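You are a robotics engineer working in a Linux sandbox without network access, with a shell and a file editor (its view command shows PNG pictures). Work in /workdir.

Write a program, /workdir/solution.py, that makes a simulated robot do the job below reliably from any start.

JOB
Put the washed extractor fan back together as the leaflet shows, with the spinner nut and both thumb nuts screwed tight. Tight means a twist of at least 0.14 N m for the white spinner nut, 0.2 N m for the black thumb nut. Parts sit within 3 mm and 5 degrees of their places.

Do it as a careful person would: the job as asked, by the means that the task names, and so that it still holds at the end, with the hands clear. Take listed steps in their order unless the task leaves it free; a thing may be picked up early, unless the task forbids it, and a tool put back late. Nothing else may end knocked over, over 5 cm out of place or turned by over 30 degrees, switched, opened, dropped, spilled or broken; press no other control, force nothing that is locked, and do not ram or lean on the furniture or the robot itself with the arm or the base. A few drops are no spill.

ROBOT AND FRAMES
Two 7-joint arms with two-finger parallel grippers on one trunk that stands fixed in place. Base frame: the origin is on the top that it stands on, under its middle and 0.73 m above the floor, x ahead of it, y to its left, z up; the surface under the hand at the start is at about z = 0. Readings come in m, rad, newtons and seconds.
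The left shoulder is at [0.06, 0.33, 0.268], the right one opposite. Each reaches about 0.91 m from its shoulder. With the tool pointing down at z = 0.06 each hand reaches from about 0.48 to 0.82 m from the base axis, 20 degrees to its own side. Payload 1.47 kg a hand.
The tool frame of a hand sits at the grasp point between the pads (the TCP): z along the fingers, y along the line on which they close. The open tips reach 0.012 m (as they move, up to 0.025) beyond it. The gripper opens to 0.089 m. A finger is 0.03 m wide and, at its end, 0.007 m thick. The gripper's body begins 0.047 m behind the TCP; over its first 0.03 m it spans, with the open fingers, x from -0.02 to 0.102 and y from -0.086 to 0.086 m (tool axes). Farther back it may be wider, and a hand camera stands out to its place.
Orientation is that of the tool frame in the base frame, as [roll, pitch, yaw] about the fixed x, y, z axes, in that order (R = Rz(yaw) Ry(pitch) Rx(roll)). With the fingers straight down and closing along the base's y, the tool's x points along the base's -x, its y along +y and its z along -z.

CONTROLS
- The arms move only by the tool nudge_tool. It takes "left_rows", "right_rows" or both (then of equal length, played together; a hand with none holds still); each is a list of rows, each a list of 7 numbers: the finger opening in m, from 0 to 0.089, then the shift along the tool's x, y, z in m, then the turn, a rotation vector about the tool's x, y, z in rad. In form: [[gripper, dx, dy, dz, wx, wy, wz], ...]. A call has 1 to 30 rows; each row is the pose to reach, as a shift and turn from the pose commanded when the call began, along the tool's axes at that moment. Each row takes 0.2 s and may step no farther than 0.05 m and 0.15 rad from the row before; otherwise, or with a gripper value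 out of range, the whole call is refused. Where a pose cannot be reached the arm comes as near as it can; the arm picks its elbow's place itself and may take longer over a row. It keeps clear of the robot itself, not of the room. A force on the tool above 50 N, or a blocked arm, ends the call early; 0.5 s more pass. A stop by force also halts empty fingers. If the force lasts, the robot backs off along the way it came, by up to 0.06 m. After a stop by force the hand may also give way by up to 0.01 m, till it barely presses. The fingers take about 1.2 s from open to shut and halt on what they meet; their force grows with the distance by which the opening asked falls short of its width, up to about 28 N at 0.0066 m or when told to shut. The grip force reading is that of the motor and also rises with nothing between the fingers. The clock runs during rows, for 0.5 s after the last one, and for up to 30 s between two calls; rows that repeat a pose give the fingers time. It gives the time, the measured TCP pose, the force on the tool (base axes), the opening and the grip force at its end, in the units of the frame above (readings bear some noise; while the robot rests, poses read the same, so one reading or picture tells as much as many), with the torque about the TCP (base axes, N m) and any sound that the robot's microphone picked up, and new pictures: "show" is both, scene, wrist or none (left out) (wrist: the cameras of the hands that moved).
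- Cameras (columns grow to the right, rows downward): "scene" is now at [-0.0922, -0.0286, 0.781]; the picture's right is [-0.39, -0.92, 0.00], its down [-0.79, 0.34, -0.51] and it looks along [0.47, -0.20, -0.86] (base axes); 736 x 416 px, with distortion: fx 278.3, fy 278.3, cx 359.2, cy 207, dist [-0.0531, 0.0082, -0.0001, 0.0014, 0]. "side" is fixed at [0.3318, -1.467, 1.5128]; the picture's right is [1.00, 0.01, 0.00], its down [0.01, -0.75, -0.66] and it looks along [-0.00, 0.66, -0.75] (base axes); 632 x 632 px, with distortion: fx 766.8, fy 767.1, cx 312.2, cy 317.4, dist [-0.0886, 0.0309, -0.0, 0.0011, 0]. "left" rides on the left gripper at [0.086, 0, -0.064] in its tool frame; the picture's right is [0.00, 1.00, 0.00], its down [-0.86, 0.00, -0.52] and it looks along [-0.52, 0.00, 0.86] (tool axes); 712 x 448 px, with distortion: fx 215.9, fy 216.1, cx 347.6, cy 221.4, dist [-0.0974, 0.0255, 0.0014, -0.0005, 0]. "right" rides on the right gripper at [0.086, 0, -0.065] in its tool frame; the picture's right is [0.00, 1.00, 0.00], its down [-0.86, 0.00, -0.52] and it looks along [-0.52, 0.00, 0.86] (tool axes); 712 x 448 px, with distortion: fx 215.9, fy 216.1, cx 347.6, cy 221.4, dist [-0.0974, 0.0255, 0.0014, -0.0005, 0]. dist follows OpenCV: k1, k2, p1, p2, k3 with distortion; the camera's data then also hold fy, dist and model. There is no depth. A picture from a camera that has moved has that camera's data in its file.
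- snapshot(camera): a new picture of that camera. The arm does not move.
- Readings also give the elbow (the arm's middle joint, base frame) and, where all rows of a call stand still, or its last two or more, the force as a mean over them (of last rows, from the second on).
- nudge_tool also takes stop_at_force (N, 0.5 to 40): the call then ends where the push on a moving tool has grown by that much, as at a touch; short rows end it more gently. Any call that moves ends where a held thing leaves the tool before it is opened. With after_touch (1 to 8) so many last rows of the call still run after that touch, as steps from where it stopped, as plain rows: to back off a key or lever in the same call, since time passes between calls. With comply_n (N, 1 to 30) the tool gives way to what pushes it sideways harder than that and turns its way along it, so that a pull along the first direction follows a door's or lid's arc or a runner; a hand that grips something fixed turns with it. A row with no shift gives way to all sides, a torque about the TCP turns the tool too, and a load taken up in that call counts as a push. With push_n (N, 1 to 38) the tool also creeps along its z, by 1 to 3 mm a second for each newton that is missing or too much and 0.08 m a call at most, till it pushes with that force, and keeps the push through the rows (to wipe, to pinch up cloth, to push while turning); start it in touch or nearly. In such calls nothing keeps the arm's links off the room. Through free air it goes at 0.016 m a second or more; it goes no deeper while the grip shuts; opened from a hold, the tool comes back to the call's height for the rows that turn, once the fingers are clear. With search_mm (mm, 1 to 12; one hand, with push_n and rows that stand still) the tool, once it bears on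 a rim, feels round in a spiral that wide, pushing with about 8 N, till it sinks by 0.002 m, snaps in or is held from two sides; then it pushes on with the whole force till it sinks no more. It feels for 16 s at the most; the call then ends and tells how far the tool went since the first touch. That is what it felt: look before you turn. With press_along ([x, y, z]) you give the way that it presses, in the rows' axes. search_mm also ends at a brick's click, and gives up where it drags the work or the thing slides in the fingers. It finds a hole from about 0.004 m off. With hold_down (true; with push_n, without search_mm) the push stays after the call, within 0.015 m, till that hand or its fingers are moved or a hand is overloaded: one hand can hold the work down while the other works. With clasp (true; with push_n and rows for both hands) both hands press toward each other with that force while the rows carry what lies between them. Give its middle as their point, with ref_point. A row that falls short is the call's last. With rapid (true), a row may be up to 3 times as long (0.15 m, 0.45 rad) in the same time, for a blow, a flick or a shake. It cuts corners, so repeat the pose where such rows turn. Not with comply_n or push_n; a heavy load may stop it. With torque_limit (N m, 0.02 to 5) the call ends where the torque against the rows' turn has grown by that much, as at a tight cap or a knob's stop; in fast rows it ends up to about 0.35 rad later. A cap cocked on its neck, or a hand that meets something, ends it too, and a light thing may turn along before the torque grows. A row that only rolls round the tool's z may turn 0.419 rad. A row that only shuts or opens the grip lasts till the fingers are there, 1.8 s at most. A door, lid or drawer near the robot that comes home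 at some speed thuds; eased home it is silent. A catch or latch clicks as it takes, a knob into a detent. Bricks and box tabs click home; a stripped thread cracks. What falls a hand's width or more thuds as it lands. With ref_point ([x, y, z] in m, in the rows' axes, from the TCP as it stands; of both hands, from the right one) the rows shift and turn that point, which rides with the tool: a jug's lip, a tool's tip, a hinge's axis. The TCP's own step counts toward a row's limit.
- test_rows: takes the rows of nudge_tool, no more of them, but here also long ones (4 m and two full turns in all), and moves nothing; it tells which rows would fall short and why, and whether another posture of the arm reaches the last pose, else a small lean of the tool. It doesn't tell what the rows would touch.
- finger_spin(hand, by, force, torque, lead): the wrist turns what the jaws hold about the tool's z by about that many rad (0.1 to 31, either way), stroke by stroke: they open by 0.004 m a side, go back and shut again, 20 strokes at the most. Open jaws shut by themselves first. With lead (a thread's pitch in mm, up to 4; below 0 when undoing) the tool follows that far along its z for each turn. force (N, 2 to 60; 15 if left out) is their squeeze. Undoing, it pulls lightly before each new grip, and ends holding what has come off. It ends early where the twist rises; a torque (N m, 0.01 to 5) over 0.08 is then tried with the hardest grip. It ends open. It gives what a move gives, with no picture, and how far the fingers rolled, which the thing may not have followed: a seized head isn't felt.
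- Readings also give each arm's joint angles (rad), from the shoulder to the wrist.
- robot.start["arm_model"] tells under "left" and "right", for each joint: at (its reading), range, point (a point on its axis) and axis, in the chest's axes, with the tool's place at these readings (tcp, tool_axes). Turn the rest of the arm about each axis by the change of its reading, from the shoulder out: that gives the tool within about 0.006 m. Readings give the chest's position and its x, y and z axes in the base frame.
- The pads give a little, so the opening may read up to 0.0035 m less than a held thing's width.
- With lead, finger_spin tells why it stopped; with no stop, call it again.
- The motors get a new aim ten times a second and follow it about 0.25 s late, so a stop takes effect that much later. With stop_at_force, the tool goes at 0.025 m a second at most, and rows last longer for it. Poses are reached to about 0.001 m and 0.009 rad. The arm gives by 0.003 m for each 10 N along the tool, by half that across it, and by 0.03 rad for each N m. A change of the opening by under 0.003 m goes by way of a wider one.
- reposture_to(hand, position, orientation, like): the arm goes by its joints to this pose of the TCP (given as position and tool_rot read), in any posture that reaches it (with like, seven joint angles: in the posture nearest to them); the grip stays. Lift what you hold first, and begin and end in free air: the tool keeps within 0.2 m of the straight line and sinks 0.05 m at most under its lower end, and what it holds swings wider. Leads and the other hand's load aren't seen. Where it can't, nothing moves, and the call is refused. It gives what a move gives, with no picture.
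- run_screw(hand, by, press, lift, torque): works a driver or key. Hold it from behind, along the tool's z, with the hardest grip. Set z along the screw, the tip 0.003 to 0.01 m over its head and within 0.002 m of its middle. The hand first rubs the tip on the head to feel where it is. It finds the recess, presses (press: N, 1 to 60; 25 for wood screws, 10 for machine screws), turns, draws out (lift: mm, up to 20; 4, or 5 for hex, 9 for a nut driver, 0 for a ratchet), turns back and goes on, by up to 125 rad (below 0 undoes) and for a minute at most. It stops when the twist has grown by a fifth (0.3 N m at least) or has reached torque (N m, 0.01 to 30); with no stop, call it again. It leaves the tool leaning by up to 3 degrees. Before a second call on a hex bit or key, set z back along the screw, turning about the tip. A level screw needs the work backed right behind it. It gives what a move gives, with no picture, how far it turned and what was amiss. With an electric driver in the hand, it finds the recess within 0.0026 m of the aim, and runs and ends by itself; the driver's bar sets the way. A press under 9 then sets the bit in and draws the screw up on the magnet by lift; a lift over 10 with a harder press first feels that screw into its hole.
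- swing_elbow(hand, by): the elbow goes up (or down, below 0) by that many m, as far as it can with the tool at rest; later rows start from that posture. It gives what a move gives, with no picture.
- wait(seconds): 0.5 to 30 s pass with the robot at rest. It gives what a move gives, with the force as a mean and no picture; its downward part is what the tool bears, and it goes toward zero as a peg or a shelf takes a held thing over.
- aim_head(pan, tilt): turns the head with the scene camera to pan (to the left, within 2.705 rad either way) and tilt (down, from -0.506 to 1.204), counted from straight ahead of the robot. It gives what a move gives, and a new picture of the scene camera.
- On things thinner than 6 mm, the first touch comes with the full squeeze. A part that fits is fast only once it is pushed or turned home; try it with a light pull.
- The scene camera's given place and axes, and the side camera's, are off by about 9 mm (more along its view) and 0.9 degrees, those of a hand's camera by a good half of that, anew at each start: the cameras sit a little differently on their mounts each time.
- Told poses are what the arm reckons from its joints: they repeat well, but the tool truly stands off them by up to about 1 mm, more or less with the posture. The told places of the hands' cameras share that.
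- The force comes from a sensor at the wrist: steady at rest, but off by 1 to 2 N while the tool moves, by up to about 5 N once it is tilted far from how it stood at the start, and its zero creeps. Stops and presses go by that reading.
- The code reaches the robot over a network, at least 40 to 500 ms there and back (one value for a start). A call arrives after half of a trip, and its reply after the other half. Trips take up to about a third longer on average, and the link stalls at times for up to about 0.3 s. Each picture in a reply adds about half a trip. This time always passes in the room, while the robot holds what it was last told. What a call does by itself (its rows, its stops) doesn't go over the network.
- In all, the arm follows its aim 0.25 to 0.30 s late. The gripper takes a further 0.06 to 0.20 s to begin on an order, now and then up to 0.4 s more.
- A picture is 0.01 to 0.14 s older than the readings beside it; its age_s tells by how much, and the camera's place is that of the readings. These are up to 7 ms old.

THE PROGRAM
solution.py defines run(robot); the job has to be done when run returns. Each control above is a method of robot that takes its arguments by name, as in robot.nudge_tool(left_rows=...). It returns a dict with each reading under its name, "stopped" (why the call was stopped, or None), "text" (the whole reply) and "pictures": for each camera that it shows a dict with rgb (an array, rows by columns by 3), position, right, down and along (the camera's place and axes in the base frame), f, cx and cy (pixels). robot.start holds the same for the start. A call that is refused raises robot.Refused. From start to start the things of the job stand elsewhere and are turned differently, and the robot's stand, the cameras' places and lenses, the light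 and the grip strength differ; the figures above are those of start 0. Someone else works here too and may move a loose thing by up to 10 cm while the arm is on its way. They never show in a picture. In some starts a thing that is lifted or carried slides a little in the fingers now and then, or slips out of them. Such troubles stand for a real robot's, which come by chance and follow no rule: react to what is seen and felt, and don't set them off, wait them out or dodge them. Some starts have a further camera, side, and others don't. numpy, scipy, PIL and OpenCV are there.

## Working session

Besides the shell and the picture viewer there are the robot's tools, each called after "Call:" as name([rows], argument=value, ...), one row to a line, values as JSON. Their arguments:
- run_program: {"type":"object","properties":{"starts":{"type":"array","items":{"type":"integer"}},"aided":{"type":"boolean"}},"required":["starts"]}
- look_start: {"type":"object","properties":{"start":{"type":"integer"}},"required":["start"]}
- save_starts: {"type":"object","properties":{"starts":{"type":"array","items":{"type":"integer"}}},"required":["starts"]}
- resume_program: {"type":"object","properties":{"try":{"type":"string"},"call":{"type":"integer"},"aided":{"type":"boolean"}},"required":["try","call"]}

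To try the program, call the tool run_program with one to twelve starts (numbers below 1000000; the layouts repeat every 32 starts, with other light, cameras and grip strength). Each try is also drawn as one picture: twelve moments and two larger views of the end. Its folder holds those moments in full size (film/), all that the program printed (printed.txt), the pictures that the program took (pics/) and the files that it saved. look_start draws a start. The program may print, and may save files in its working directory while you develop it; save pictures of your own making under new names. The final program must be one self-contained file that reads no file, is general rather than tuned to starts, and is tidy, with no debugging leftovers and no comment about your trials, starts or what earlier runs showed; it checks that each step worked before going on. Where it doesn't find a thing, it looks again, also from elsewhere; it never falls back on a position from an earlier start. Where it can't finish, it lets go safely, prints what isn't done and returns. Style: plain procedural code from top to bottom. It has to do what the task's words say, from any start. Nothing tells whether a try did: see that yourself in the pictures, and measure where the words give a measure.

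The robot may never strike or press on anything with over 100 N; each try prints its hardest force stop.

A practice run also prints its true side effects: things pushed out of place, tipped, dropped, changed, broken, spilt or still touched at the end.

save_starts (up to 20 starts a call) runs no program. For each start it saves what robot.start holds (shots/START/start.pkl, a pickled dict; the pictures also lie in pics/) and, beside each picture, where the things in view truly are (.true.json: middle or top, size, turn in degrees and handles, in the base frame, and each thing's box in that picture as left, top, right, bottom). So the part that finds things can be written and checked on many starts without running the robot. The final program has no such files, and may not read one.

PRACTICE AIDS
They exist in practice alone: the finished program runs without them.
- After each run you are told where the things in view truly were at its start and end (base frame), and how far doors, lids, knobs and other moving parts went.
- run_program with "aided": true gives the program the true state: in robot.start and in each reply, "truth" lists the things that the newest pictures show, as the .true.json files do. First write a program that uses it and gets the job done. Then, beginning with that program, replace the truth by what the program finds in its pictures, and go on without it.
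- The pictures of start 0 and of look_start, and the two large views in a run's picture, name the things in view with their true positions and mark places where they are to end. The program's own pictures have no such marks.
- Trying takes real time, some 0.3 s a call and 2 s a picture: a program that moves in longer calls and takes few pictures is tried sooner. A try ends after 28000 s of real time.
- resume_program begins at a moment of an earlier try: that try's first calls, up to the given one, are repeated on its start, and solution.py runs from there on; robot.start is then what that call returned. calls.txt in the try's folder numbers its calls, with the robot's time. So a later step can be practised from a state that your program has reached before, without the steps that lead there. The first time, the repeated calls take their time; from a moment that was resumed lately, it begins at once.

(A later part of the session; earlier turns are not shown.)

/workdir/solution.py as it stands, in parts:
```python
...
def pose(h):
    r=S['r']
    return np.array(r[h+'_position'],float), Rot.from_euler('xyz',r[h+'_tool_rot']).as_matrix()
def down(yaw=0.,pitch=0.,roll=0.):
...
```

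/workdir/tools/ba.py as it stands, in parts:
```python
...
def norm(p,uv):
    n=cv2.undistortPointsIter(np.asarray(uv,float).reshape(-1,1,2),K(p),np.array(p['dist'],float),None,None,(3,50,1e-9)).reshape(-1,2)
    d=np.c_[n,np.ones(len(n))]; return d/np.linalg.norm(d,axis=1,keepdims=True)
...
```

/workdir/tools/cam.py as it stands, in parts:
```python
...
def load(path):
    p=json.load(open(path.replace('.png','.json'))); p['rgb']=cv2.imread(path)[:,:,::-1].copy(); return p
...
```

View /workdir/v/a.png

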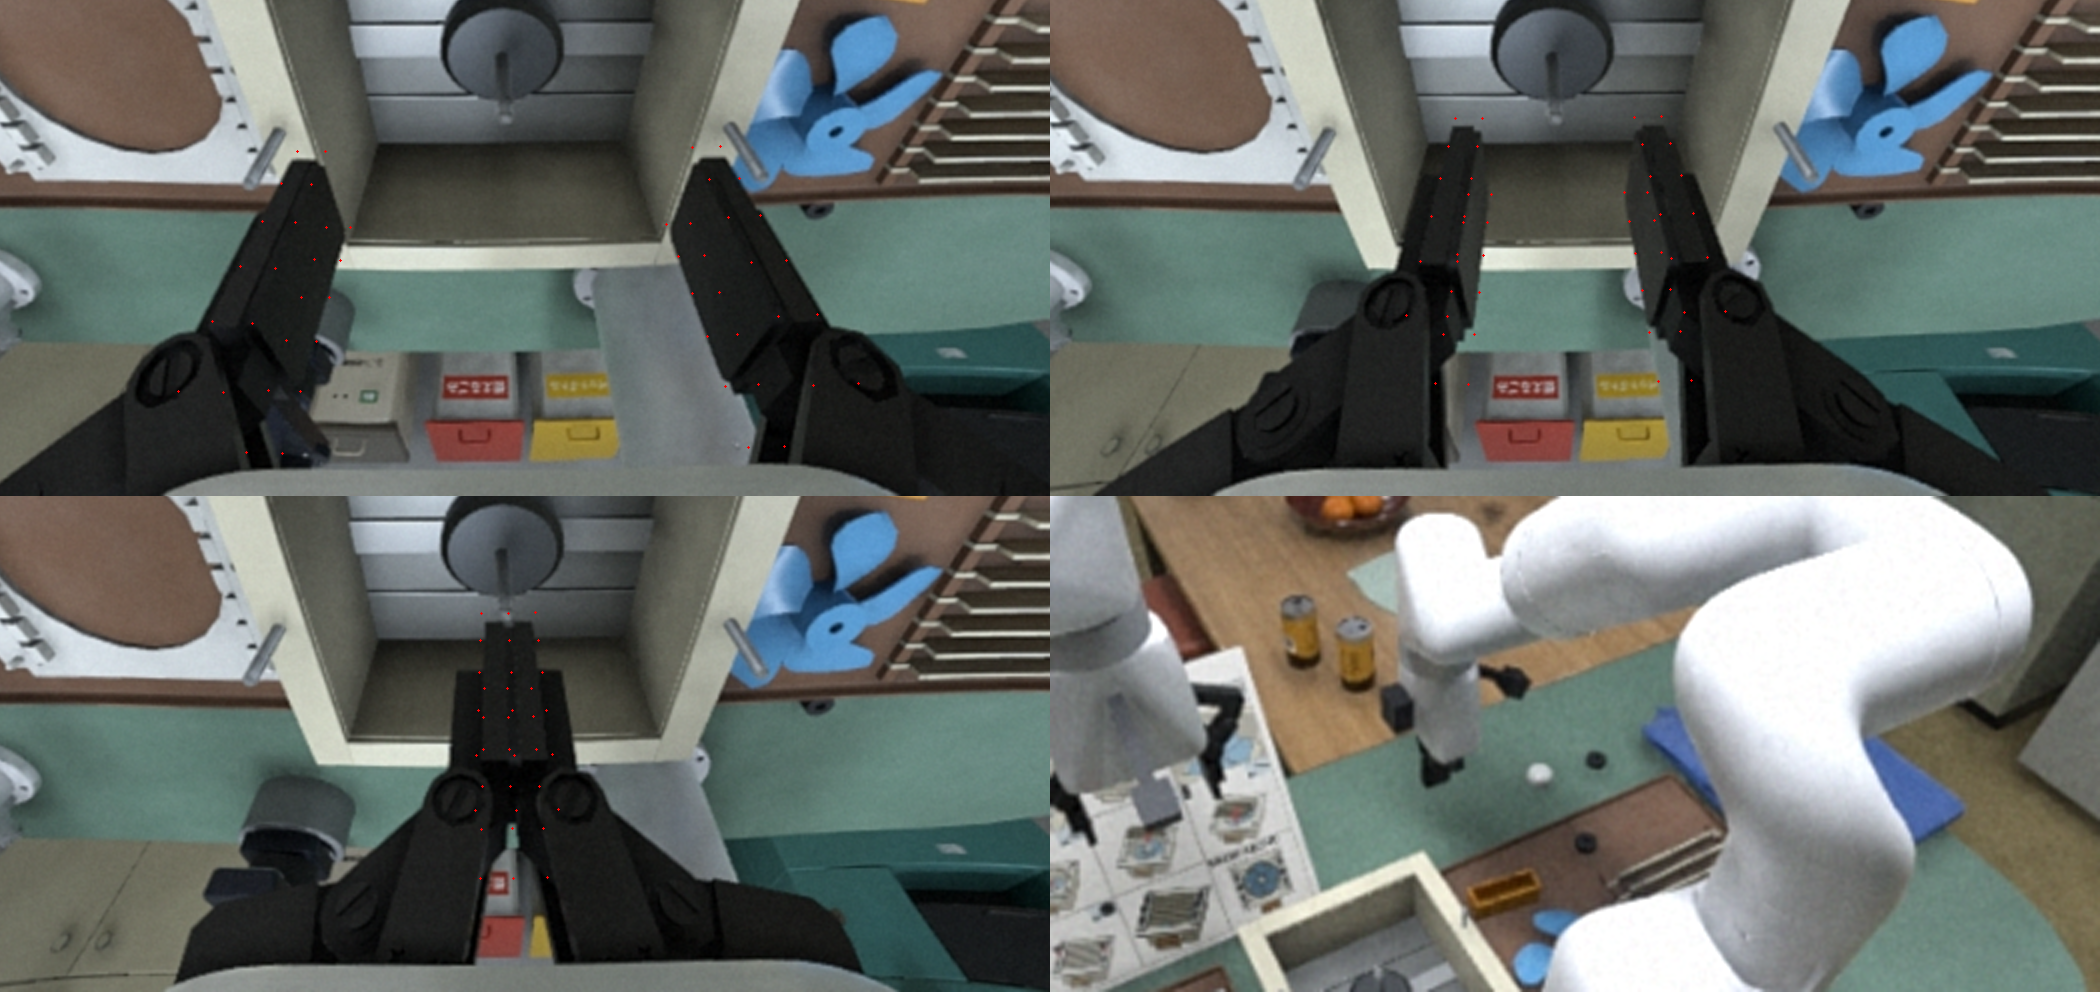

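```bash
cd /workdir; df -h . | tail -1; mkdir -p src; cat > src/10_shapes.py <<'E'
"""Puts the extractor fan back together in the order of its leaflet.

Poses are 4 x 4 matrices in the base frame; lengths are in metres. The origin
of a part lies under its middle. A hand's heading is the direction of its tool
x axis, the side on which its camera rides.
"""
import cv2
import numpy as np
from scipy.optimize import least_squares
from scipy.spatial.transform import Rotation

# ---------------------------------------------------------------- dimensions

HANDS = ("right", "left")
ARM_FOOT = {"left": np.array([0.06, 0.33]), "right": np.array([0.06, -0.33])}
SIDE = {"left": 1.0, "right": -1.0}
TIP = 0.0245             # from the TCP to the tips of nearly shut fingers
WIDE_OPEN = 0.089
TRAVEL_HEIGHT = 0.175
TRAY_FLOOR = 0.004

RIM_TOP = 0.084
RIM_OUTER = 0.108
RIM_INNER = 0.086
STUD_Y = 0.098
STUD_TOP = 0.114
SHAFT_TOP = 0.084
POCKET_X = -0.135
POCKET_TOP = 0.070
PLATE_TOP = 0.005
RAIL_TOP = 0.014
SLOT_PITCH = 0.022
SLAT_TOP = 0.019
BAR_TOP = 0.005


class Trouble(Exception):
    """A step did not work out."""


# --------------------------------------------------------------------- poses

def shift(x=0.0, y=0.0, z=0.0):
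    pose = np.eye(4)
    pose[:3, 3] = x, y, z
    return pose


def turn(x=0.0, y=0.0, z=0.0):
    pose = np.eye(4)
    pose[:3, :3] = Rotation.from_rotvec([x, y, z]).as_matrix()
    return pose


def upright(x, y, z, yaw=0.0):
    return shift(x, y, z) @ turn(z=yaw)


DOWN = turn(x=np.pi)


def pointing_down(x, y, z, heading):
    return upright(x, y, z, heading) @ DOWN


def yaw_of(pose):
    return np.arctan2(pose[1, 0], pose[0, 0])


def wrap(angle):
    return (angle + np.pi) % (2 * np.pi) - np.pi


def direction(angle):
    return np.array([np.cos(angle), np.sin(angle)])


def apply(pose, points):
    return np.asarray(points, float) @ pose[:3, :3].T + pose[:3, 3]


def as_step(pose):
    return np.r_[pose[:3, 3], Rotation.from_matrix(pose[:3, :3]).as_rotvec()]


def from_step(step):
    return shift(*step[:3]) @ turn(*step[3:])


def apart(a, b):
    return np.linalg.norm(a[:2, 3] - b[:2, 3])


# ------------------------------------------------------------------ outlines
# An outline has a row for each point on a level edge of a part: its place, the
# direction across the edge, and 1 if the picture gets darker that way or 0 if
# it may change either way.

def edge(start, end, z, across, count, darker=1):
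    share = ((np.arange(count) + 0.5) / count)[:, None]
    places = np.array(start) * (1 - share) + np.array(end) * share
    return np.c_[places, np.tile([z, *across, 0.0, darker], (count, 1))]


def oblong(x, y, half_x, half_y, z, outward, count_x, count_y, darker=1):
    a, b = half_x - 0.002, half_y - 0.002
    return np.vstack(
        [edge((x - a, y + s * half_y), (x + a, y + s * half_y), z, (0, s * outward), count_x, darker)
         for s in (1, -1)]
        + [edge((x + s * half_x, y - b), (x + s * half_x, y + b), z, (s * outward, 0), count_y, darker)
           for s in (1, -1)])


def circle(x, y, radius, z, outward, count, darker=1):
    ring = direction(np.arange(count) * 2 * np.pi / count).T
    return np.c_[[x, y] + radius * ring, np.full(count, z), outward * ring,
                 np.zeros(count), np.full(count, darker)]


RIM = np.vstack([oblong(0, 0, RIM_OUTER, RIM_OUTER, RIM_TOP, 1, 24, 24),
                 oblong(0, 0, RIM_INNER, RIM_INNER, RIM_TOP, -1, 24, 24)])
E
cat > src/20_vision.py <<'E'


# ------------------------------------------------------------------- cameras

def make_view(picture, hand, tool, gap):
    told = np.eye(4)
    told[:3, :3] = np.array([picture["right"], picture["down"], picture["along"]]).T
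    told[:3, :3] = Rotation.from_matrix(told[:3, :3]).as_matrix()
    told[:3, 3] = picture["position"]
    image = cv2.GaussianBlur(picture["rgb"].astype(np.float32), (0, 0), 0.6)
    lens = (picture["f"], picture.get("fy", picture["f"]), picture["cx"], picture["cy"],
            *picture.get("dist", np.zeros(5)))
    return {"image": image, "told": told, "lens": lens, "hand": hand, "tool": tool, "gap": gap}


MOUNT = {hand: np.eye(4) for hand in HANDS}   # from a camera's told pose to its true one


def camera_of(view):
    return view["told"] @ MOUNT[view["hand"]]


def project(view, points):
    camera = camera_of(view)
    local = (points - camera[:3, 3]) @ camera[:3, :3]
    depth = np.maximum(local[..., 2], 1e-3)
    x, y = np.clip(local[..., 0] / depth, -9, 9), np.clip(local[..., 1] / depth, -9, 9)
    fx, fy, cx, cy, k1, k2, p1, p2, k3 = view["lens"]
    r = x * x + y * y
    gain = 1 + r * (k1 + r * (k2 + r * k3))
    return np.stack([fx * (x * gain + 2 * p1 * x * y + p2 * (r + 2 * x * x)) + cx,
                     fy * (y * gain + p1 * (r + 2 * y * y) + 2 * p2 * x * y) + cy], -1)


def in_sight(view, points, margin=0.003):
    """Which points lie in the picture and are not hidden by the hand."""
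    pixels = project(view, points)
    rows, columns = view["image"].shape[:2]
    seen = ((pixels > 3) & (pixels < [columns - 4, rows - 4])).all(-1)
    back = np.linalg.inv(view["tool"])
    eye = apply(back, camera_of(view)[:3, 3])
    local = apply(back, points)
    tip = TIP if view["gap"] < 0.05 else 0.018
    for x in (0.016, 0.0, -0.016):
        share = (eye[0] - x) / np.maximum(eye[0] - local[..., 0], 1e-6)
        y = abs(eye[1] + share * (local[..., 1] - eye[1])) - view["gap"] / 2
        z = eye[2] + share * (local[..., 2] - eye[2])
        thick = np.interp(z, [-0.03, -0.012, 0.008, 0.012], [0.06, 0.013, 0.013, 0.007])
        finger = (z < tip + margin) & (y > -margin) & (y < thick + margin)
        seen &= ~((share < 1) & (finger | (z < -0.03)))
    return seen


def sample(image, pixels):
    pixels = pixels.astype(np.float32)
    return cv2.remap(image, pixels[..., 0], pixels[..., 1], cv2.INTER_CUBIC,
                     borderMode=cv2.BORDER_REPLICATE)


def plan_view(view, middle, half, z, step):
    """The picture laid onto a level plane: its colours, what is in sight, and the places."""
    half = np.broadcast_to(half, 2)
    xs, ys = (middle[i] + np.arange(-half[i], half[i], step) for i in (0, 1))
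    places = np.stack([*np.meshgrid(xs, ys, indexing="ij"), np.full((len(xs), len(ys)), z)], -1)
    return sample(view["image"], project(view, places)), in_sight(view, places), places


# ---------------------------------------------------------- fitting outlines

def find_edges(view, outline, pose, reach):
    """The strongest edge within reach (pixels) across each point of the outline."""
    points = apply(pose, outline[:, :3])
    across = outline[:, 3:6] @ pose[:3, :3].T
    pixels = project(view, points)
    along = project(view, points + 1e-4 * np.cross(across, pose[:3, 2])) - pixels
    normals = np.c_[-along[:, 1], along[:, 0]]
    normals /= np.linalg.norm(normals, axis=1, keepdims=True) + 1e-12
    normals *= np.sign((normals * (project(view, points + 1e-4 * across) - pixels)).sum(1))[:, None]
    offsets = np.arange(-reach - 1, reach + 1.01, 0.5)
    profile = sample(view["image"], pixels[:, None] + offsets[:, None] * normals[:, None])
    drop = profile[:, :-2] - profile[:, 2:]
    strength = np.where(outline[:, 6:] > 0, drop.mean(2), np.sqrt((drop ** 2).mean(2)))
    best = strength[:, 1:-1].argmax(1) + 1
    before, peak, after = (strength[np.arange(len(best)), best + k] for k in (-1, 0, 1))
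    offset = offsets[best + 1] + 0.25 * (before - after) / np.minimum(before - 2 * peak + after, -1e-6)
    seen = in_sight(view, points)
    found = seen & (peak > 2.5 + 0.02 * profile.mean((1, 2))) & (peak >= before) & (peak >= after)
    return {"pixels": pixels + normals * offset[:, None], "normals": normals,
            "found": found, "seen": seen}


def edge_errors(view, outline, pose, edges):
    error = ((edges["pixels"] - project(view, apply(pose, outline[:, :3]))) * edges["normals"]).sum(1)
    return error[edges["found"]]


FLAT = (0.01, 0.01, 0, 0, 0, 0.1)
RAISED = (0.01, 0.01, 0.01, 0, 0, 0.1)
FREE = (0.01, 0.01, 0.01, 0.1, 0.1, 0.1)


def refine(views, outline, pose, leeway=FLAT, reaches=(5, 3, 1.5, 1.5)):
    """Fits an outline to the edges; leeway is the doubt along and about the part's axes.

    Gives the pose and the share of the outline in sight that agrees with it.
    Glare widens bright things, so all edges may also lie off by a common amount.
    """
    leeway = np.array(leeway, float)
    amounts = np.zeros(7)

    def moved(values):
        return pose @ from_step(values[:6] * leeway)

    def errors(values):
        here = moved(values)
        return np.concatenate([edge_errors(view, outline, here, found)
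                               - 0.05 * values[6] * outline[found["found"], 6]
                               for view, found in zip(views, edges)] + [0.2 * values])

    for reach in reaches:
        edges = [find_edges(view, outline, moved(amounts), reach) for view in views]
        result = least_squares(errors, amounts, loss="cauchy", f_scale=reach / 4, max_nfev=12)
        amounts = result.x
    seen = sum(found["seen"].sum() for found in edges)
    agreeing = (abs(result.fun[:-7]) < 0.7).sum()
    return moved(amounts), agreeing / max(seen, 0.4 * len(outline))


def search(view, outline, middle, half, z, yaws, step=0.002, count=3):
    """The poses, best first, at which an outline lying at height z matches the picture."""
    level = np.median(outline[:, 2])
    size = np.linalg.norm(outline[:, :2], axis=1).max() + 2 * step
    colours, seen, places = plan_view(view, middle, np.add(half, size), z + level, step)
    grey = cv2.GaussianBlur(np.log(np.maximum(colours.mean(2), 0) + 25), (0, 0), 0.8)
    slope = np.stack(np.gradient(-grey), -1) * seen[..., None]
    slope /= np.linalg.norm(slope, axis=2, keepdims=True) + 0.03
    slope = cv2.GaussianBlur(slope, (0, 0), 0.8)
    pad = int(size / step)
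    rows, columns = grey.shape[0] - 2 * pad, grey.shape[1] - 2 * pad
    best, best_yaw = np.full((rows, columns), -1.0), np.zeros((rows, columns))
    for yaw in yaws:
        spin = turn(z=yaw)[:2, :2]
        score = np.zeros((rows, columns), np.float32)
        for (i, j), across in zip(np.round(outline[:, :2] @ spin.T / step).astype(int) + pad,
                                  (outline[:, 3:5] @ spin.T).astype(np.float32)):
            patch = slope[i:i + rows, j:j + columns]
            score += patch[..., 0] * across[0] + patch[..., 1] * across[1]
        best_yaw[score > best] = yaw
        best = np.maximum(best, score)
    poses = []
    for _ in range(count):
        i, j = np.unravel_index(best.argmax(), best.shape)
        poses.append((best[i, j] / len(outline), upright(*places[i + pad, j + pad, :2], z, best_yaw[i, j])))
        best[max(i - 5, 0):i + 6, max(j - 5, 0):j + 6] = -1
    return poses


def solve_mount(views, rim):
    """Finds how a camera sits on its mount from views of the frame's rim."""
    hand = views[0]["hand"]
    used, edges = [], []
    for view in views:
        guesses = [search(view, RIM[::2], rim[:2, 3], 0.04, z, yaw_of(rim) + np.arange(-0.06, 0.07, 0.03), count=1)[0]
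                   for z in (-0.016, -0.008, 0.0, 0.008, 0.016)]
        pose, share = refine([view], RIM, max(guesses, key=lambda guess: guess[0])[1], FREE)
        if share > 0.5:
            used.append(view)
            edges.append(find_edges(view, RIM, pose, 1.5))
    if len(used) < len(views) - 1:
        return None

    def errors(values):
        MOUNT[hand] = from_step(values[:6] * 0.01)
        pose = rim @ upright(*values[6:8] * 0.01, 0, values[8] * 0.01)
        return np.concatenate([edge_errors(view, RIM, pose, found) - 0.1 * values[9]
                               for view, found in zip(used, edges)] + [0.3 * values[:6]])

    values = np.zeros(10)
    for scale in (3.0, 0.3):
        values = least_squares(errors, values, loss="soft_l1", f_scale=scale).x
    if np.median(abs(errors(values))) > 0.6:
        MOUNT[hand] = np.eye(4)
        return None
    return rim @ upright(*values[6:8] * 0.01, 0, values[8] * 0.01)
E
cat > src/30_motion.py <<'E'


# -------------------------------------------------------------------- motion

ARM = {hand: {} for hand in HANDS}   # the commanded pose and opening of each hand
LAST = {}                            # the newest readings


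def tool_of(hand):
    pose = shift(*LAST[hand + "_position"])
    pose[:3, :3] = Rotation.from_euler("xyz", LAST[hand + "_tool_rot"]).as_matrix()
    return pose


def gap_of(hand):
    return LAST[hand + "_finger_gap"]


def rows_for(hand, poses, gap):
    back = np.linalg.inv(ARM[hand]["aim"])
    return [[float(gap), *map(float, as_step(back @ pose))] for pose in poses]


def play(robot, hand, poses, gap=None, **options):
    """Takes the tool through closely spaced poses; tells why it stopped, or None."""
    arm = ARM[hand]
    if gap is not None:
        arm["gap"] = float(np.clip(gap, 0, WIDE_OPEN))
    for first in range(0, len(poses), 20):
        part = poses[first:first + 20]
        LAST.update(robot.nudge_tool(**{hand + "_rows": rows_for(hand, part, arm["gap"])}, **options))
        arm["aim"] = part[-1]
        miss = as_step(np.linalg.inv(arm["aim"]) @ tool_of(hand))
        if LAST["stopped"] or np.linalg.norm(miss[:3]) > 0.004 or np.linalg.norm(miss[3:]) > 0.04:
            arm["aim"] = tool_of(hand)
            return LAST["stopped"] or "short of the aim"
        if not options:
            arm["aim"] = arm["aim"] @ from_step(0.25 * miss)
    return None


def line(start, end, step=0.03, spin=0.12):
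    whole = as_step(np.linalg.inv(start) @ end)
    count = int(max(np.linalg.norm(whole[:3]) / step, np.linalg.norm(whole[3:]) / spin)) + 1
    return [start @ from_step(whole * (k + 1) / count) for k in range(count)]


def bearing(hand, place):
    offset = place[:2] - ARM_FOOT[hand]
    return np.arctan2(offset[1], offset[0]), np.linalg.norm(offset)


def twist_of(hand, pose):
    """The heading counted from the arm's own direction; the wrist stops near +-pi."""
    return wrap(yaw_of(pose) - bearing(hand, pose[:3, 3])[0])


def swing(hand, start, end):
    """Poses from start to end that keep off the arm's foot and the wrist's stop."""
    wrist = SIDE[hand] * LAST[hand + "_joint angles"][6]
    twists = [wrist + wrap(twist_of(hand, start) - wrist), twist_of(hand, end)]
    angles, radii = np.array([bearing(hand, pose[:3, 3]) for pose in (start, end)]).T
    leans = np.array([as_step(np.linalg.inv(pointing_down(*pose[:3, 3], yaw_of(pose))) @ pose)
                      for pose in (start, end)])
    dense = []
    for share in np.linspace(0, 1, 201):
        mix = np.array([1 - share, share])
        chord = mix @ [start[:3, 3], end[:3, 3]]
        radius = max(bearing(hand, chord)[1], min(0.28, mix @ radii))
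        place = ARM_FOOT[hand] + radius * direction(mix @ angles)
        dense.append(pointing_down(*place, chord[2], mix @ (angles + twists)) @ from_step(mix @ leans))
    steps = [as_step(np.linalg.inv(a) @ b) for a, b in zip(dense, dense[1:])]
    cost = np.cumsum([0] + [max(np.linalg.norm(s[:3]) / 0.04, np.linalg.norm(s[3:]) / 0.13) for s in steps])
    marks = np.linspace(0, cost[-1], int(cost[-1]) + 2)[1:-1]
    return [dense[np.searchsorted(cost, mark)] for mark in marks] + [end]


def lifted(pose, height):
    return shift(z=max(height - pose[2, 3], 0.0)) @ pose


def route(hand, start, end, height=TRAVEL_HEIGHT):
    """Up to the given height, across, and down again."""
    over_start, over_end = lifted(start, height), lifted(end, height)
    poses = swing(hand, over_start, over_end)
    if start[2, 3] < height - 0.003:
        poses = line(start, over_start) + poses
    if end[2, 3] < height - 0.003:
        poses = poses + line(over_end, end)
    return poses


def reposture(robot, hand, pose):
    """Goes to a pose in free air in the plain posture, with the elbow up."""
    sign = -SIDE[hand]
    like = [sign * bearing(hand, pose[:3, 3])[0], -0.2, 0.0, 2.2, 0.0, 1.0, -sign * twist_of(hand, pose)]
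    try:
        LAST.update(robot.reposture_to(
            hand=hand, position=[float(v) for v in pose[:3, 3]], like=[float(v) for v in like],
            orientation=[float(v) for v in Rotation.from_matrix(pose[:3, :3]).as_euler("xyz")]))
    except robot.Refused:
        return
    ARM[hand]["aim"] = tool_of(hand)


def go(robot, hand, pose, gap=None, height=TRAVEL_HEIGHT):
    stop = play(robot, hand, route(hand, ARM[hand]["aim"], pose, height), gap)
    if stop:
        raise Trouble(f"the {hand} hand was stopped on its way ({stop})")


def look(robot, hand):
    picture = robot.snapshot(camera=hand)["pictures"][hand]
    return make_view(picture, hand, tool_of(hand), gap_of(hand))


def camera_over(hand, place, height, heading):
    """The tool pose, at that height, that has the camera straight above a place."""
    return pointing_down(*(place[:2] - 0.086 * direction(heading)), height, heading)


def park(robot, hand):
    angle = 1.35 * SIDE[hand]
    rest = pointing_down(*(ARM_FOOT[hand] + 0.36 * direction(angle)), 0.28, angle)
    if apart(ARM[hand]["aim"], rest) > 0.02:
        go(robot, hand, rest, height=0.2)
E
cat > src/40_find.py <<'E'


# ------------------------------------------------------------ finding things

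def survey(robot, hand):
    views = []
    for angle in (-1.9, -1.2, -0.5, 0.2, 0.9, 1.5) if hand == "right" else (0.8, 0.1, -0.6, -1.2):
        place = ARM_FOOT[hand] + 0.33 * direction(angle)
        go(robot, hand, pointing_down(*place, 0.27, angle + SIDE[hand] * np.pi / 2), WIDE_OPEN)
        views.append(look(robot, hand))
    return views


def spot_frame(views):
    yaws = np.arange(-np.pi / 4, np.pi / 4, 0.06)
    guesses = [(*search(view, RIM[::3], (0.35, 0.0), (0.2, 0.45), 0.0, yaws, 0.004, 1)[0], view) for view in views]
    _, pose, view = max(guesses, key=lambda guess: guess[0])
    pose, share = refine([view], RIM, pose, RAISED, (8, 5, 3, 1.5))
    return upright(*pose[:2, 3], 0, yaw_of(pose))


def calibrate(robot, hand, rim):
    views = []
    for x, y, height, heading in ((0, -0.07, 0.19, -1.57), (0.06, -0.05, 0.15, -0.3), (0.08, 0, 0.22, 0),
                                  (0.06, 0.05, 0.15, 0.3), (0, 0.07, 0.19, 1.57)):
        go(robot, hand, camera_over(hand, rim[:2, 3] + [x, y], height, heading), WIDE_OPEN, 0.15)
        views.append(look(robot, hand))
    return solve_mount(views, rim)
E
cat > src/debug.py <<'E'


import pickle as _pk, time as _tm
np.set_printoptions(suppress=True, linewidth=200)
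_views = []
_look = look
def look(robot, hand):
    v = _look(robot, hand)
    _views.append({**{k: x for k, x in v.items() if k != 'image'}, 'mount': MOUNT[hand].copy(), 't': LAST['time_s'], 'tag': _tag[0]})
    _pk.dump(_views, open('views.pkl', 'wb'))
    return v
_tag = ['']
_log = open('log.txt', 'w')
def dbg(*a):
    print(f"[{LAST.get('time_s', 0):.0f} v{len(_views) - 1}]", *a, file=_log, flush=True)
def mm(T):
    return np.round(np.r_[T[:3, 3] * 1000, np.degrees(yaw_of(T))], 1)
def truth(name):
    return [t for t in LAST.get('truth', []) if name in t['name']]
E
cat > src/main_collect.py <<'E'


def run(robot):
    LAST.update(robot.start)
    for hand in HANDS:
        ARM[hand].update(aim=tool_of(hand), gap=WIDE_OPEN)
    for hand in HANDS:
        park(robot, hand)
        dbg(hand, LAST[hand + '_joint angles'])
    _tag[0] = 'survey'
    views = survey(robot, 'right')
    rim = spot_frame(views); dbg('spot', mm(rim))
    _tag[0] = 'cal'
    rim = calibrate(robot, 'right', rim); dbg('rim', mm(rim), np.round(as_step(MOUNT['right']) * 1000, 1))
    T = {t['name'] + str(t['centre']): t for t in robot.start['truth']}
    for t in T.values():
        if any(k in t['name'] for k in ('collar', 'nut', 'oil', 'propeller')):
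            c = np.array(t['centre']); a, r = bearing('right', c)
            _tag[0] = t['name']
            head = a if r > 0.3 else a + (2.0 if a < 0.5 else -2.0)
            if r < 0.2: c[:2] = ARM_FOOT['right'] + 0.17 * direction(a)
            try:
                go(robot, 'right', camera_over('right', c, 0.075 if abs(c[1] - rim[1, 3]) > 0.22 else 0.15, head), 0.05); look(robot, 'right')
            except Trouble as e: dbg(t['name'], e)
    _tag[0] = 'slats'
    sl = np.mean([t['centre'] for t in T.values() if 'slat' in t['name']], 0)
    go(robot, 'right', camera_over('right', sl + [0, -0.05, 0], 0.1, -1.57), 0.014); look(robot, 'right')
    park(robot, 'right')
    _tag[0] = 'survey'
    views = survey(robot, 'left')
    _tag[0] = 'cal'
    rim = calibrate(robot, 'left', rim); dbg('rim', mm(rim), np.round(as_step(MOUNT['left']) * 1000, 1))
    for t in T.values():
        if any(k in t['name'] for k in ('panel', 'bar')):
            _tag[0] = t['name']
            go(robot, 'left', camera_over('left', np.array(t['centre']) + [0.06, 0, 0], 0.11, 0), 0.05); look(robot, 'left')
    dbg(truth('frame'), LAST['left_joint angles'])
E
cat > tools/build.sh <<'E'
#!/bin/bash
# build.sh main_file [nodebug]
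cd /workdir
if [ -z "$2" ]; then cat src/[0-9]*.py src/debug.py $1 > solution.py; else cat src/[0-9]*.py $1 > solution.py; fi
python3 -c "import ast;ast.parse(open('solution.py').read())"
E
chmod +x tools/build.sh; tools/build.sh src/main_collect.py
```

```text
/dev/vda        252G  1.7G   80G   2% /
```

Call:
run_program(starts=[0,19], aided=true)

```text
start 0: the program ran to its end; ended at 97 s after 62 calls; force stops 0; side effects: none; picture: runs/007_start0/film.png
truly, at the start (base frame, m): extractor fan frame middle [0.301, -0.201, 0.057], turned -90.0 degrees; black shaft collar middle [0.156, -0.462, 0.006], turned -16.0 degrees; blue propeller middle [0.266, -0.415, 0.017], turned -90.0 degrees; orange oil trap middle [0.376, -0.384, 0.019], turned 82.0 degrees; white front panel middle [0.308, 0.054, 0.015], turned -90.0 degrees; cream louvre slat middle [0.202, -0.59, 0.014], turned -90.0 degrees; cream louvre slat middle [0.224, -0.59, 0.014], turned -90.0 degrees; cream louvre slat middle [0.246, -0.59, 0.014], turned -90.0 degrees; cream louvre slat middle [0.268, -0.59, 0.014], turned -90.0 degrees; cream louvre slat middle [0.29, -0.59, 0.014], turned -90.0 degrees; cream louvre slat middle [0.312, -0.59, 0.014], turned -90.0 degrees; cream louvre slat middle [0.334, -0.59, 0.014], turned -90.0 degrees; silver clamp bar middle [0.308, 0.259, 0.02], turned -90.0 degrees; silver clamp bar middle [0.308, 0.203, 0.02], turned -90.0 degrees; white spinner nut middle [0.526, -0.532, 0.01], turned -6.0 degrees; black thumb nut middle [0.399, -0.516, 0.012], turned 44.0 degrees
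truly, at the end (base frame, m): extractor fan frame middle [0.301, -0.201, 0.057], turned -90.0 degrees; black shaft collar middle [0.156, -0.462, 0.006], turned -16.0 degrees; blue propeller middle [0.266, -0.415, 0.017], turned -90.0 degrees; orange oil trap middle [0.376, -0.384, 0.019], turned 82.0 degrees; white front panel middle [0.308, 0.054, 0.015], turned -90.0 degrees; cream louvre slat middle [0.202, -0.59, 0.014], turned -90.0 degrees; cream louvre slat middle [0.224, -0.59, 0.014], turned -90.0 degrees; cream louvre slat middle [0.246, -0.59, 0.014], turned -90.0 degrees; cream louvre slat middle [0.268, -0.59, 0.014], turned -90.0 degrees; cream louvre slat middle [0.29, -0.59, 0.014], turned -90.0 degrees; cream louvre slat middle [0.312, -0.59, 0.014], turned -90.0 degrees; cream louvre slat middle [0.334, -0.59, 0.014], turned -90.0 degrees; silver clamp bar middle [0.308, 0.259, 0.02], turned -90.0 degrees; silver clamp bar middle [0.308, 0.203, 0.02], turned -90.0 degrees; white spinner nut middle [0.526, -0.532, 0.01], turned -6.0 degrees; black thumb nut middle [0.399, -0.516, 0.012], turned 44.0 degrees

start 19: the program ran to its end; ended at 122 s after 64 calls; force stops 0; side effects: none; picture: runs/007_start19/film.png
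truly, at the start (base frame, m): extractor fan frame middle [0.307, 0.1, 0.057], turned -90.0 degrees; black shaft collar middle [0.398, -0.049, 0.01], turned 53.0 degrees; blue propeller middle [0.266, -0.115, 0.017], turned -90.0 degrees; orange oil trap middle [0.391, -0.284, 0.019], turned 131.0 degrees; white front panel middle [0.308, 0.354, 0.015], turned -90.0 degrees; cream louvre slat middle [0.202, -0.29, 0.014], turned -90.0 degrees; cream louvre slat middle [0.224, -0.29, 0.014], turned -90.0 degrees; cream louvre slat middle [0.246, -0.29, 0.014], turned -90.0 degrees; cream louvre slat middle [0.268, -0.29, 0.014], turned -90.0 degrees; cream louvre slat middle [0.29, -0.29, 0.014], turned -90.0 degrees; cream louvre slat middle [0.312, -0.29, 0.014], turned -90.0 degrees; cream louvre slat middle [0.334, -0.29, 0.014], turned -90.0 degrees; silver clamp bar middle [0.308, 0.559, 0.02], turned -90.0 degrees; silver clamp bar middle [0.308, 0.503, 0.02], turned -90.0 degrees; white spinner nut middle [0.52, -0.334, 0.01], turned -63.0 degrees; black thumb nut middle [0.084, -0.222, 0.008], turned -121.0 degrees
truly, at the end (base frame, m): extractor fan frame middle [0.307, 0.1, 0.057], turned -90.0 degrees; black shaft collar middle [0.398, -0.049, 0.01], turned 53.0 degrees; blue propeller middle [0.266, -0.115, 0.017], turned -90.0 degrees; orange oil trap middle [0.391, -0.284, 0.019], turned 131.0 degrees; white front panel middle [0.308, 0.354, 0.015], turned -90.0 degrees; cream louvre slat middle [0.202, -0.29, 0.014], turned -90.0 degrees; cream louvre slat middle [0.224, -0.29, 0.014], turned -90.0 degrees; cream louvre slat middle [0.246, -0.29, 0.014], turned -90.0 degrees; cream louvre slat middle [0.268, -0.29, 0.014], turned -90.0 degrees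; cream louvre slat middle [0.29, -0.29, 0.014], turned -90.0 degrees; cream louvre slat middle [0.312, -0.29, 0.014], turned -90.0 degrees; cream louvre slat middle [0.334, -0.29, 0.014], turned -90.0 degrees; silver clamp bar middle [0.308, 0.559, 0.02], turned -90.0 degrees; silver clamp bar middle [0.308, 0.503, 0.02], turned -90.0 degrees; white spinner nut middle [0.52, -0.334, 0.01], turned -63.0 degrees; black thumb nut middle [0.084, -0.222, 0.008], turned -121.0 degrees
```

```bash
cd /workdir; for d in $(ls -d runs/* | tail -2); do echo $d; cut -c1-300 $d/log.txt; done
```

```text
runs/007_start0
[4 v-1] right [-1.033, -0.419, -0.265, 2.285, -0.113, 1.264, 0.103]
[12 v-1] left [-0.775, -0.454, -0.48, 2.276, -0.216, 1.285, 0.202]
[27 v5] spot [ 320.2 -200.4    0.     0.1]
[40 v10] rim [ 322.6 -201.9    0.    -0.1] [-2.6 -5.4  0.3 -8.1 -0.5  5.8]
[87 v25] rim [ 323.1 -201.2    0.    -0.3] [  1.1   2.1 -13.9  -2.3   5.6   3.7]
[97 v28] [{'name': 'extractor fan frame', 'centre': [0.301, -0.201, 0.057], 'size': [0.216, 0.259, 0.114], 'yaw': -90.0, 'tilt': 0, 'foot_top_z': [0.0, 0.114]}] [0.459, -0.588, 0.072, 2.93, 0.054, 0.801, 0.482]
runs/007_start19
[9 v-1] right [-0.391, -0.597, -0.766, 2.264, -0.41, 1.349, 0.377]
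[17 v-1] left [-0.833, -0.447, -0.433, 2.279, -0.192, 1.276, 0.178]
[36 v5] spot [327.   97.8   0.    0.8]
[51 v10] rim [329.1 101.    0.    0.2] [-2.8 -2.8  4.2 -6.6 -4.4  8.2]
[110 v25] rim [328.3  99.5   0.   -0. ] [ 1.8 -1.   3.5 -0.8  4.2  0.9]
[121 v28] [{'name': 'extractor fan frame', 'centre': [0.307, 0.1, 0.057], 'size': [0.216, 0.259, 0.114], 'yaw': -90.0, 'tilt': 0, 'foot_top_z': [0.0, 0.114]}] [-0.246, -0.51, -0.457, 2.847, -0.305, 0.784, -0.431]
```

```bash
cd /workdir
cat > tools/off.py <<'E'
import glob,json,pickle,numpy as np,cv2,sys,os
np.set_printoptions(suppress=True,linewidth=200)
exec(''.join(open(f).read() for f in sorted(glob.glob('/workdir/src/[0-9]*.py'))))
def mm(T): return np.round(np.r_[T[:3,3]*1000,np.degrees(yaw_of(T))],1)
def load_run(d):
    d=glob.glob(f'/workdir/runs/{d}*')[0]
    V=pickle.load(open(d+'/views.pkl','rb'))
    fs=[f for f in sorted(glob.glob(d+'/pics/*.json'),key=lambda f:int(os.path.basename(f).split('_')[0])) if ('left' in f or 'right' in f) and 'true' not in f]
    J=[(f,json.load(open(f))) for f in fs]
    k=0
    for v in V:
        while not(v['hand'] in os.path.basename(J[k][0]) and np.allclose(J[k][1]['position'],v['told'][:3,3],atol=2e-5)): k+=1
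        v['file']=J[k][0].replace('.json','.png'); k+=1
        v['rgb']=cv2.imread(v['file'])[:,:,::-1].copy()
        v['image']=cv2.GaussianBlur(v['rgb'].astype(np.float32),(0,0),0.6)
        MOUNT[v['hand']]=v['mount']
    return V
def true_things(start):
    th={}
    for f in glob.glob(f'/workdir/shots/{start%32}/pics/*.true.json'):
        for t in json.load(open(f))['things']: th[(t['name'],tuple(t['centre']))]=t
    return list(th.values())
def save(name,rgb): cv2.imwrite(name,np.ascontiguousarray(np.clip(rgb,0,255).astype(np.uint8)[:,:,::-1]))
def tile(ims,cols):
    H=max(i.shape[0] for i in ims);W=max(i.shape[1] for i in ims)
    ims=[cv2.copyMakeBorder(np.clip(i,0,255).astype(np.uint8),0,H-i.shape[0],0,W-i.shape[1],0) for i in ims]
    while len(ims)%cols: ims.append(ims[0]*0)
    return np.vstack([np.hstack(ims[i:i+cols]) for i in range(0,len(ims),cols)])
def draw(v,outline=None,pose=None,sc=1.0,text=None,im=None):
    if im is None: im=cv2.resize(v['rgb'],None,fx=sc,fy=sc,interpolation=cv2.INTER_CUBIC if sc>=1 else cv2.INTER_AREA)
    if outline is not None:
        P=apply(pose,outline[:,:3]); uv=(project(v,P)+.5)*sc-.5; ok=in_sight(v,P)
        for (a,b),o in zip(uv,ok):
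            if abs(a)<5000 and abs(b)<5000: cv2.circle(im,(int(round(a)),int(round(b))),0 if sc<2 else 1,(255,0,0) if o else (0,0,255),-1)
    if text is not None: cv2.putText(im,str(text),(3,14),0,0.5,(255,255,0),1)
    return im
E
python3 -c "
import sys; sys.path.insert(0,'tools')
from off import *
V=load_run('007_start19')
save('v/a.png',tile([draw(v,text=(i,v['tag']),sc=.85)[:290] for i,v in enumerate(V) if v['tag']!='cal'],3))
"
```

```text
(no output)
```

View /workdir/v/a.png

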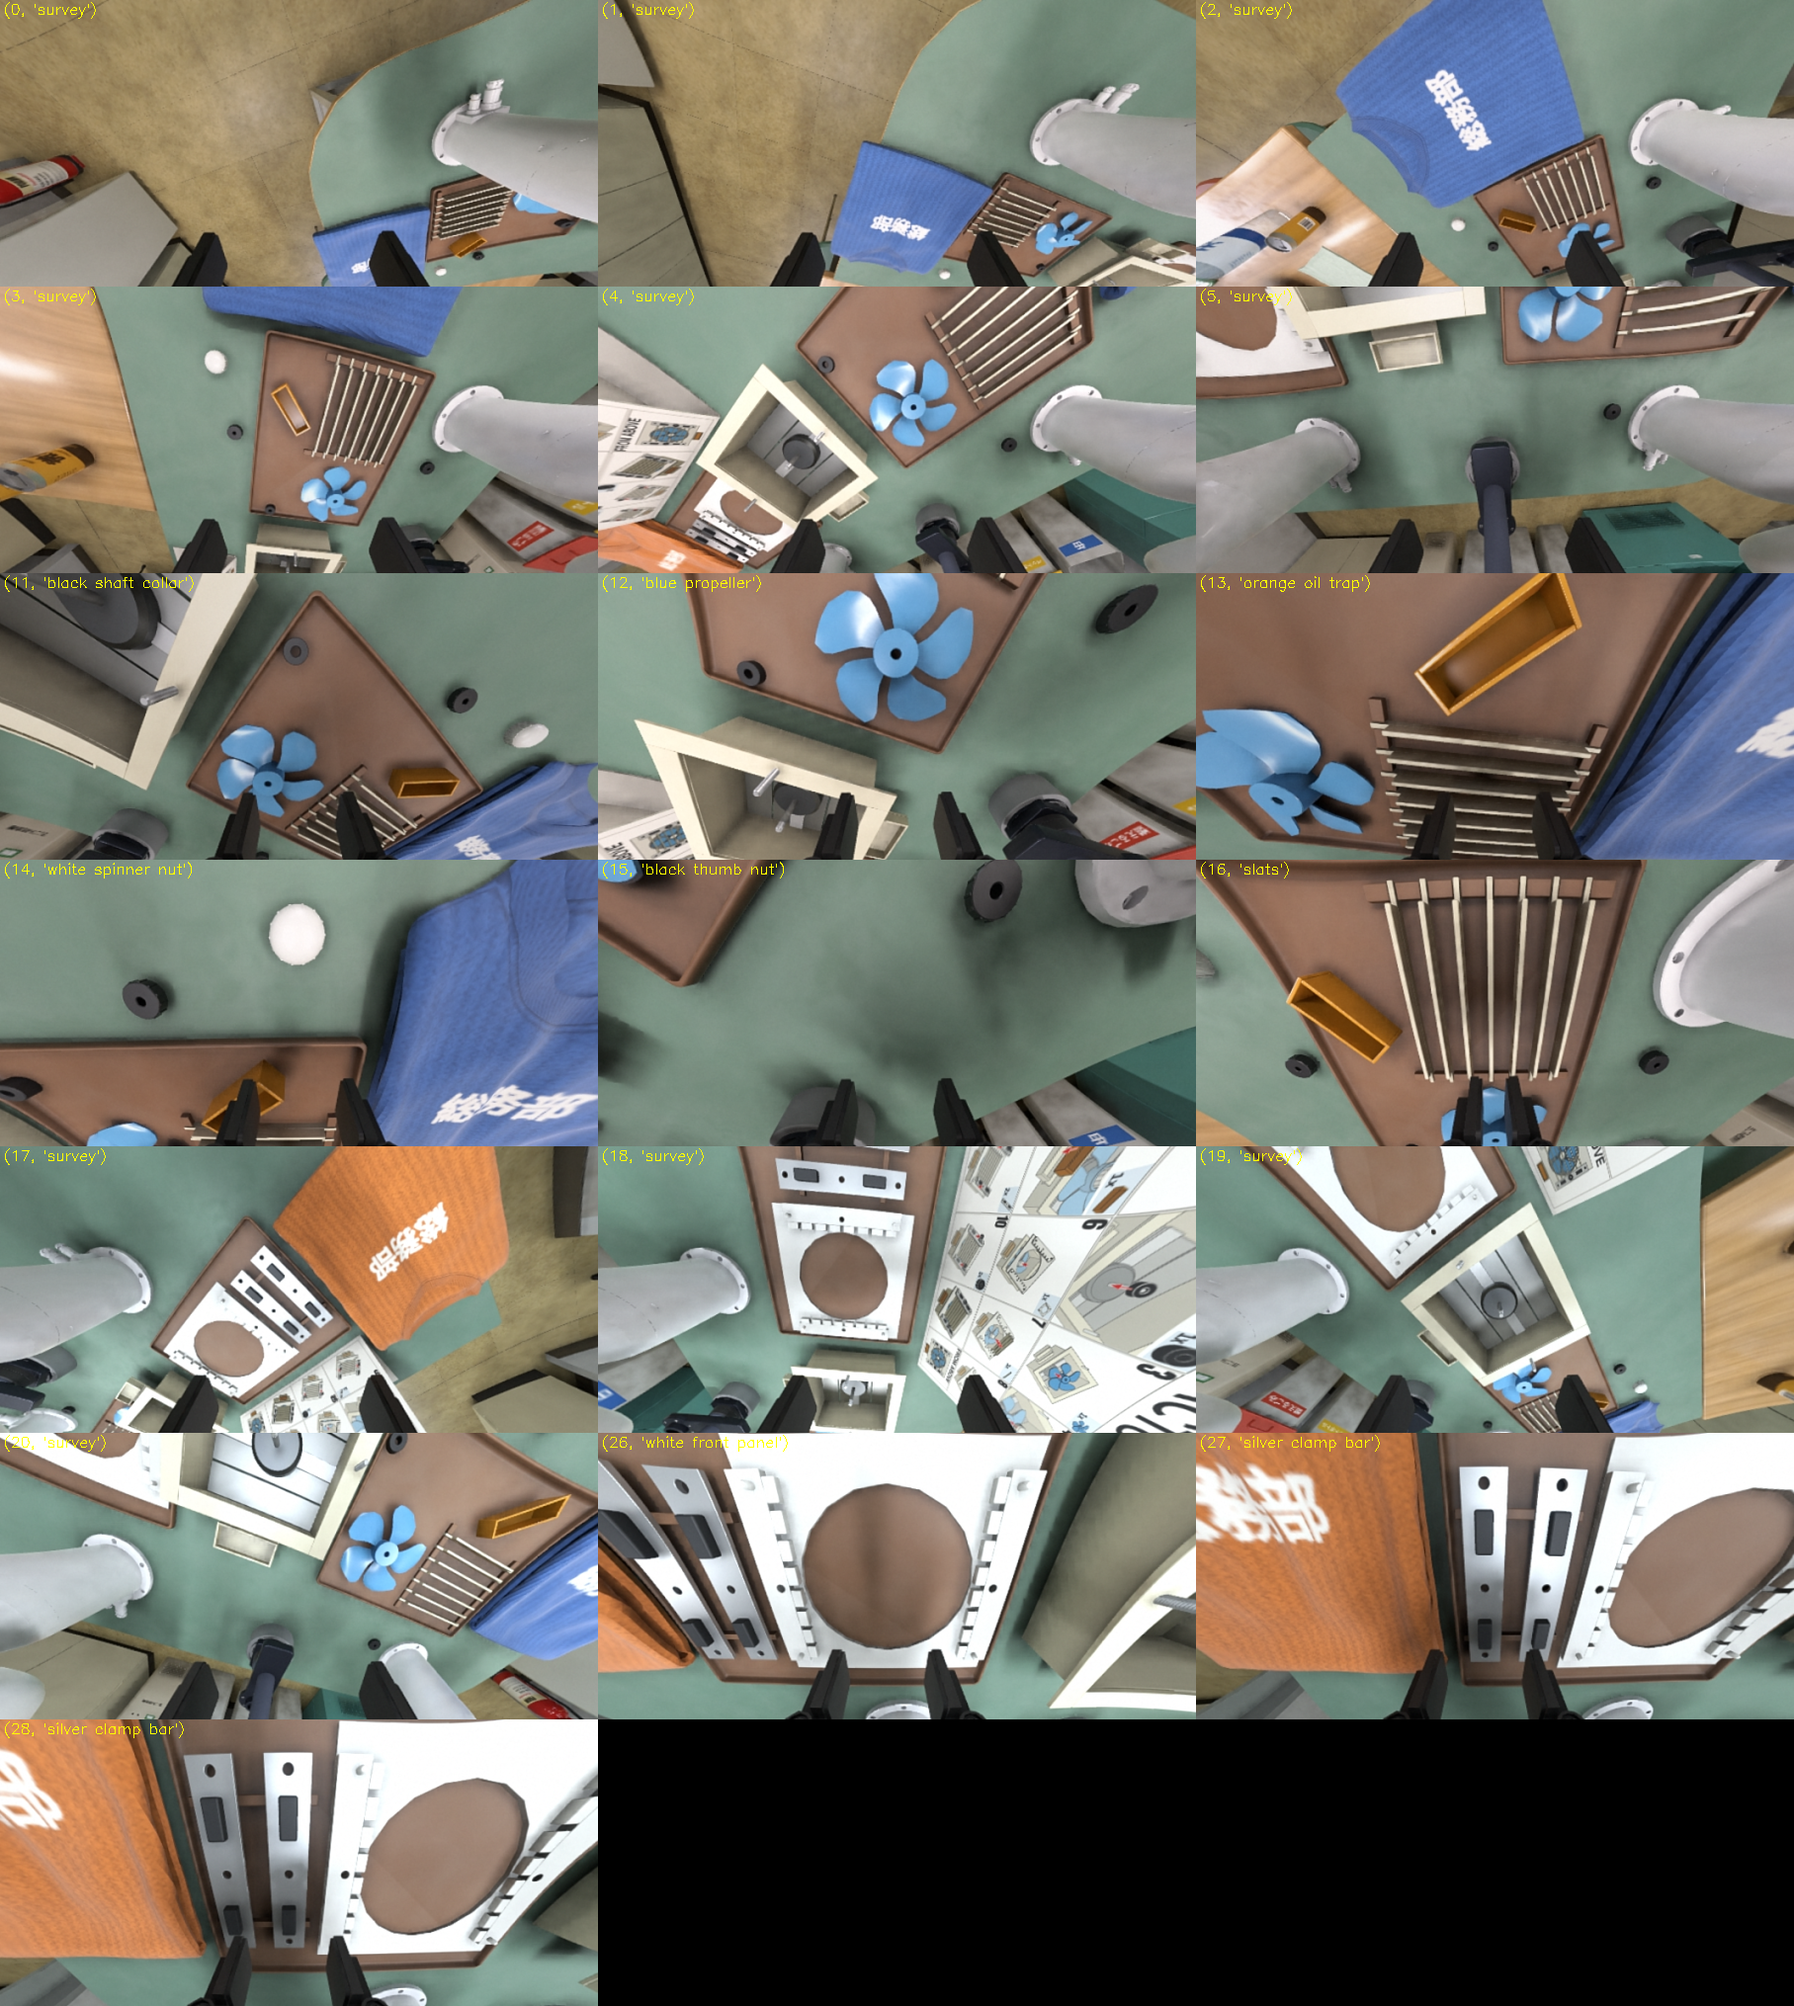

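```bash
cd /workdir; cat > tools/m3.py <<'E'
from off import *
V=load_run('007_start0')
cal=[v for v in V if v['tag']=='cal']
rim,sh=refine(cal[5:],RIM,upright(.3228,-.2015,0)); print(mm(rim),sh)
def fitp(views,fn,x0,pose,reaches=(4,2,1.5)):
    x=np.array(x0,float)
    for r in reaches:
        E=[find_edges(v,fn(x),pose,r) for v in views]
        res=least_squares(lambda y:np.concatenate([edge_errors(v,fn(y),pose,e) for v,e in zip(views,E)]+[(y-x0)*3]),x,loss='cauchy',f_scale=r/4,x_scale=.001); x=res.x
    return np.round(x*1000,1),len(res.fun),np.round(np.median(abs(res.fun)),2)
W=[V[i] for i in (3,4,5,19,20)]
pk=lambda x:np.vstack([edge((x[0],-.04),(x[0],.04),x[2],(-1,0),20)]+[edge((-.148,s*x[1]),(-.12,s*x[1]),x[2],(0,s),10) for s in(1,-1)])
print('pocket',fitp(W,pk,[-.151,.0435,.059],rim,(2,1.5)))
print('motor',fitp(cal,lambda x:circle(0,0,x[0],x[1],1,40),[.028,.038],rim))
v=[v for v in V if 'prop' in v['tag']][0]
HUB=np.vstack([circle(0,0,.0047,.026,-1,16),circle(0,0,.02,.026,1,30,0)])
p,sh=refine([v],HUB,upright(.263,-.416,.004)); print(mm(p),sh)
ims=[]
def gridim(v,c,half,z,st):
    im=np.clip(plan_view(v,c,half,z,st)[0],0,255).astype(np.uint8).copy()
    for k in range(-7,8):
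        r=int((half+k*.01)/st); cv2.line(im,(0,r),(6,r),(255,0,0)); cv2.putText(im,str(k*10),(8,r+4),0,.35,(255,0,0)); cv2.line(im,(r,0),(r,6),(255,0,0)); cv2.putText(im,str(k*10),(r-8,16),0,.35,(255,0,0))
    return im
for w in (v,V[2],V[3]): ims.append(gridim(w,p[:2,3],.08,.018,.00027))
for w in (V[4],V[5],V[20]): ims.append(gridim(w,apply(rim,[-.135,0,0])[:2],.08,.06,.00027))
save('v/a.png',tile(ims,3))
E
python3 tools/m3.py
```

```text
[ 323.1 -201.2    0.    -0.3] 0.9417360285374554
pocket (array([-151.3,   44.5,   58.3]), 176, np.float64(0.25))
motor (array([29.1, 27.8]), 393, np.float64(0.28))
[ 262.9 -416.1    4.     0.3] 1.0
```

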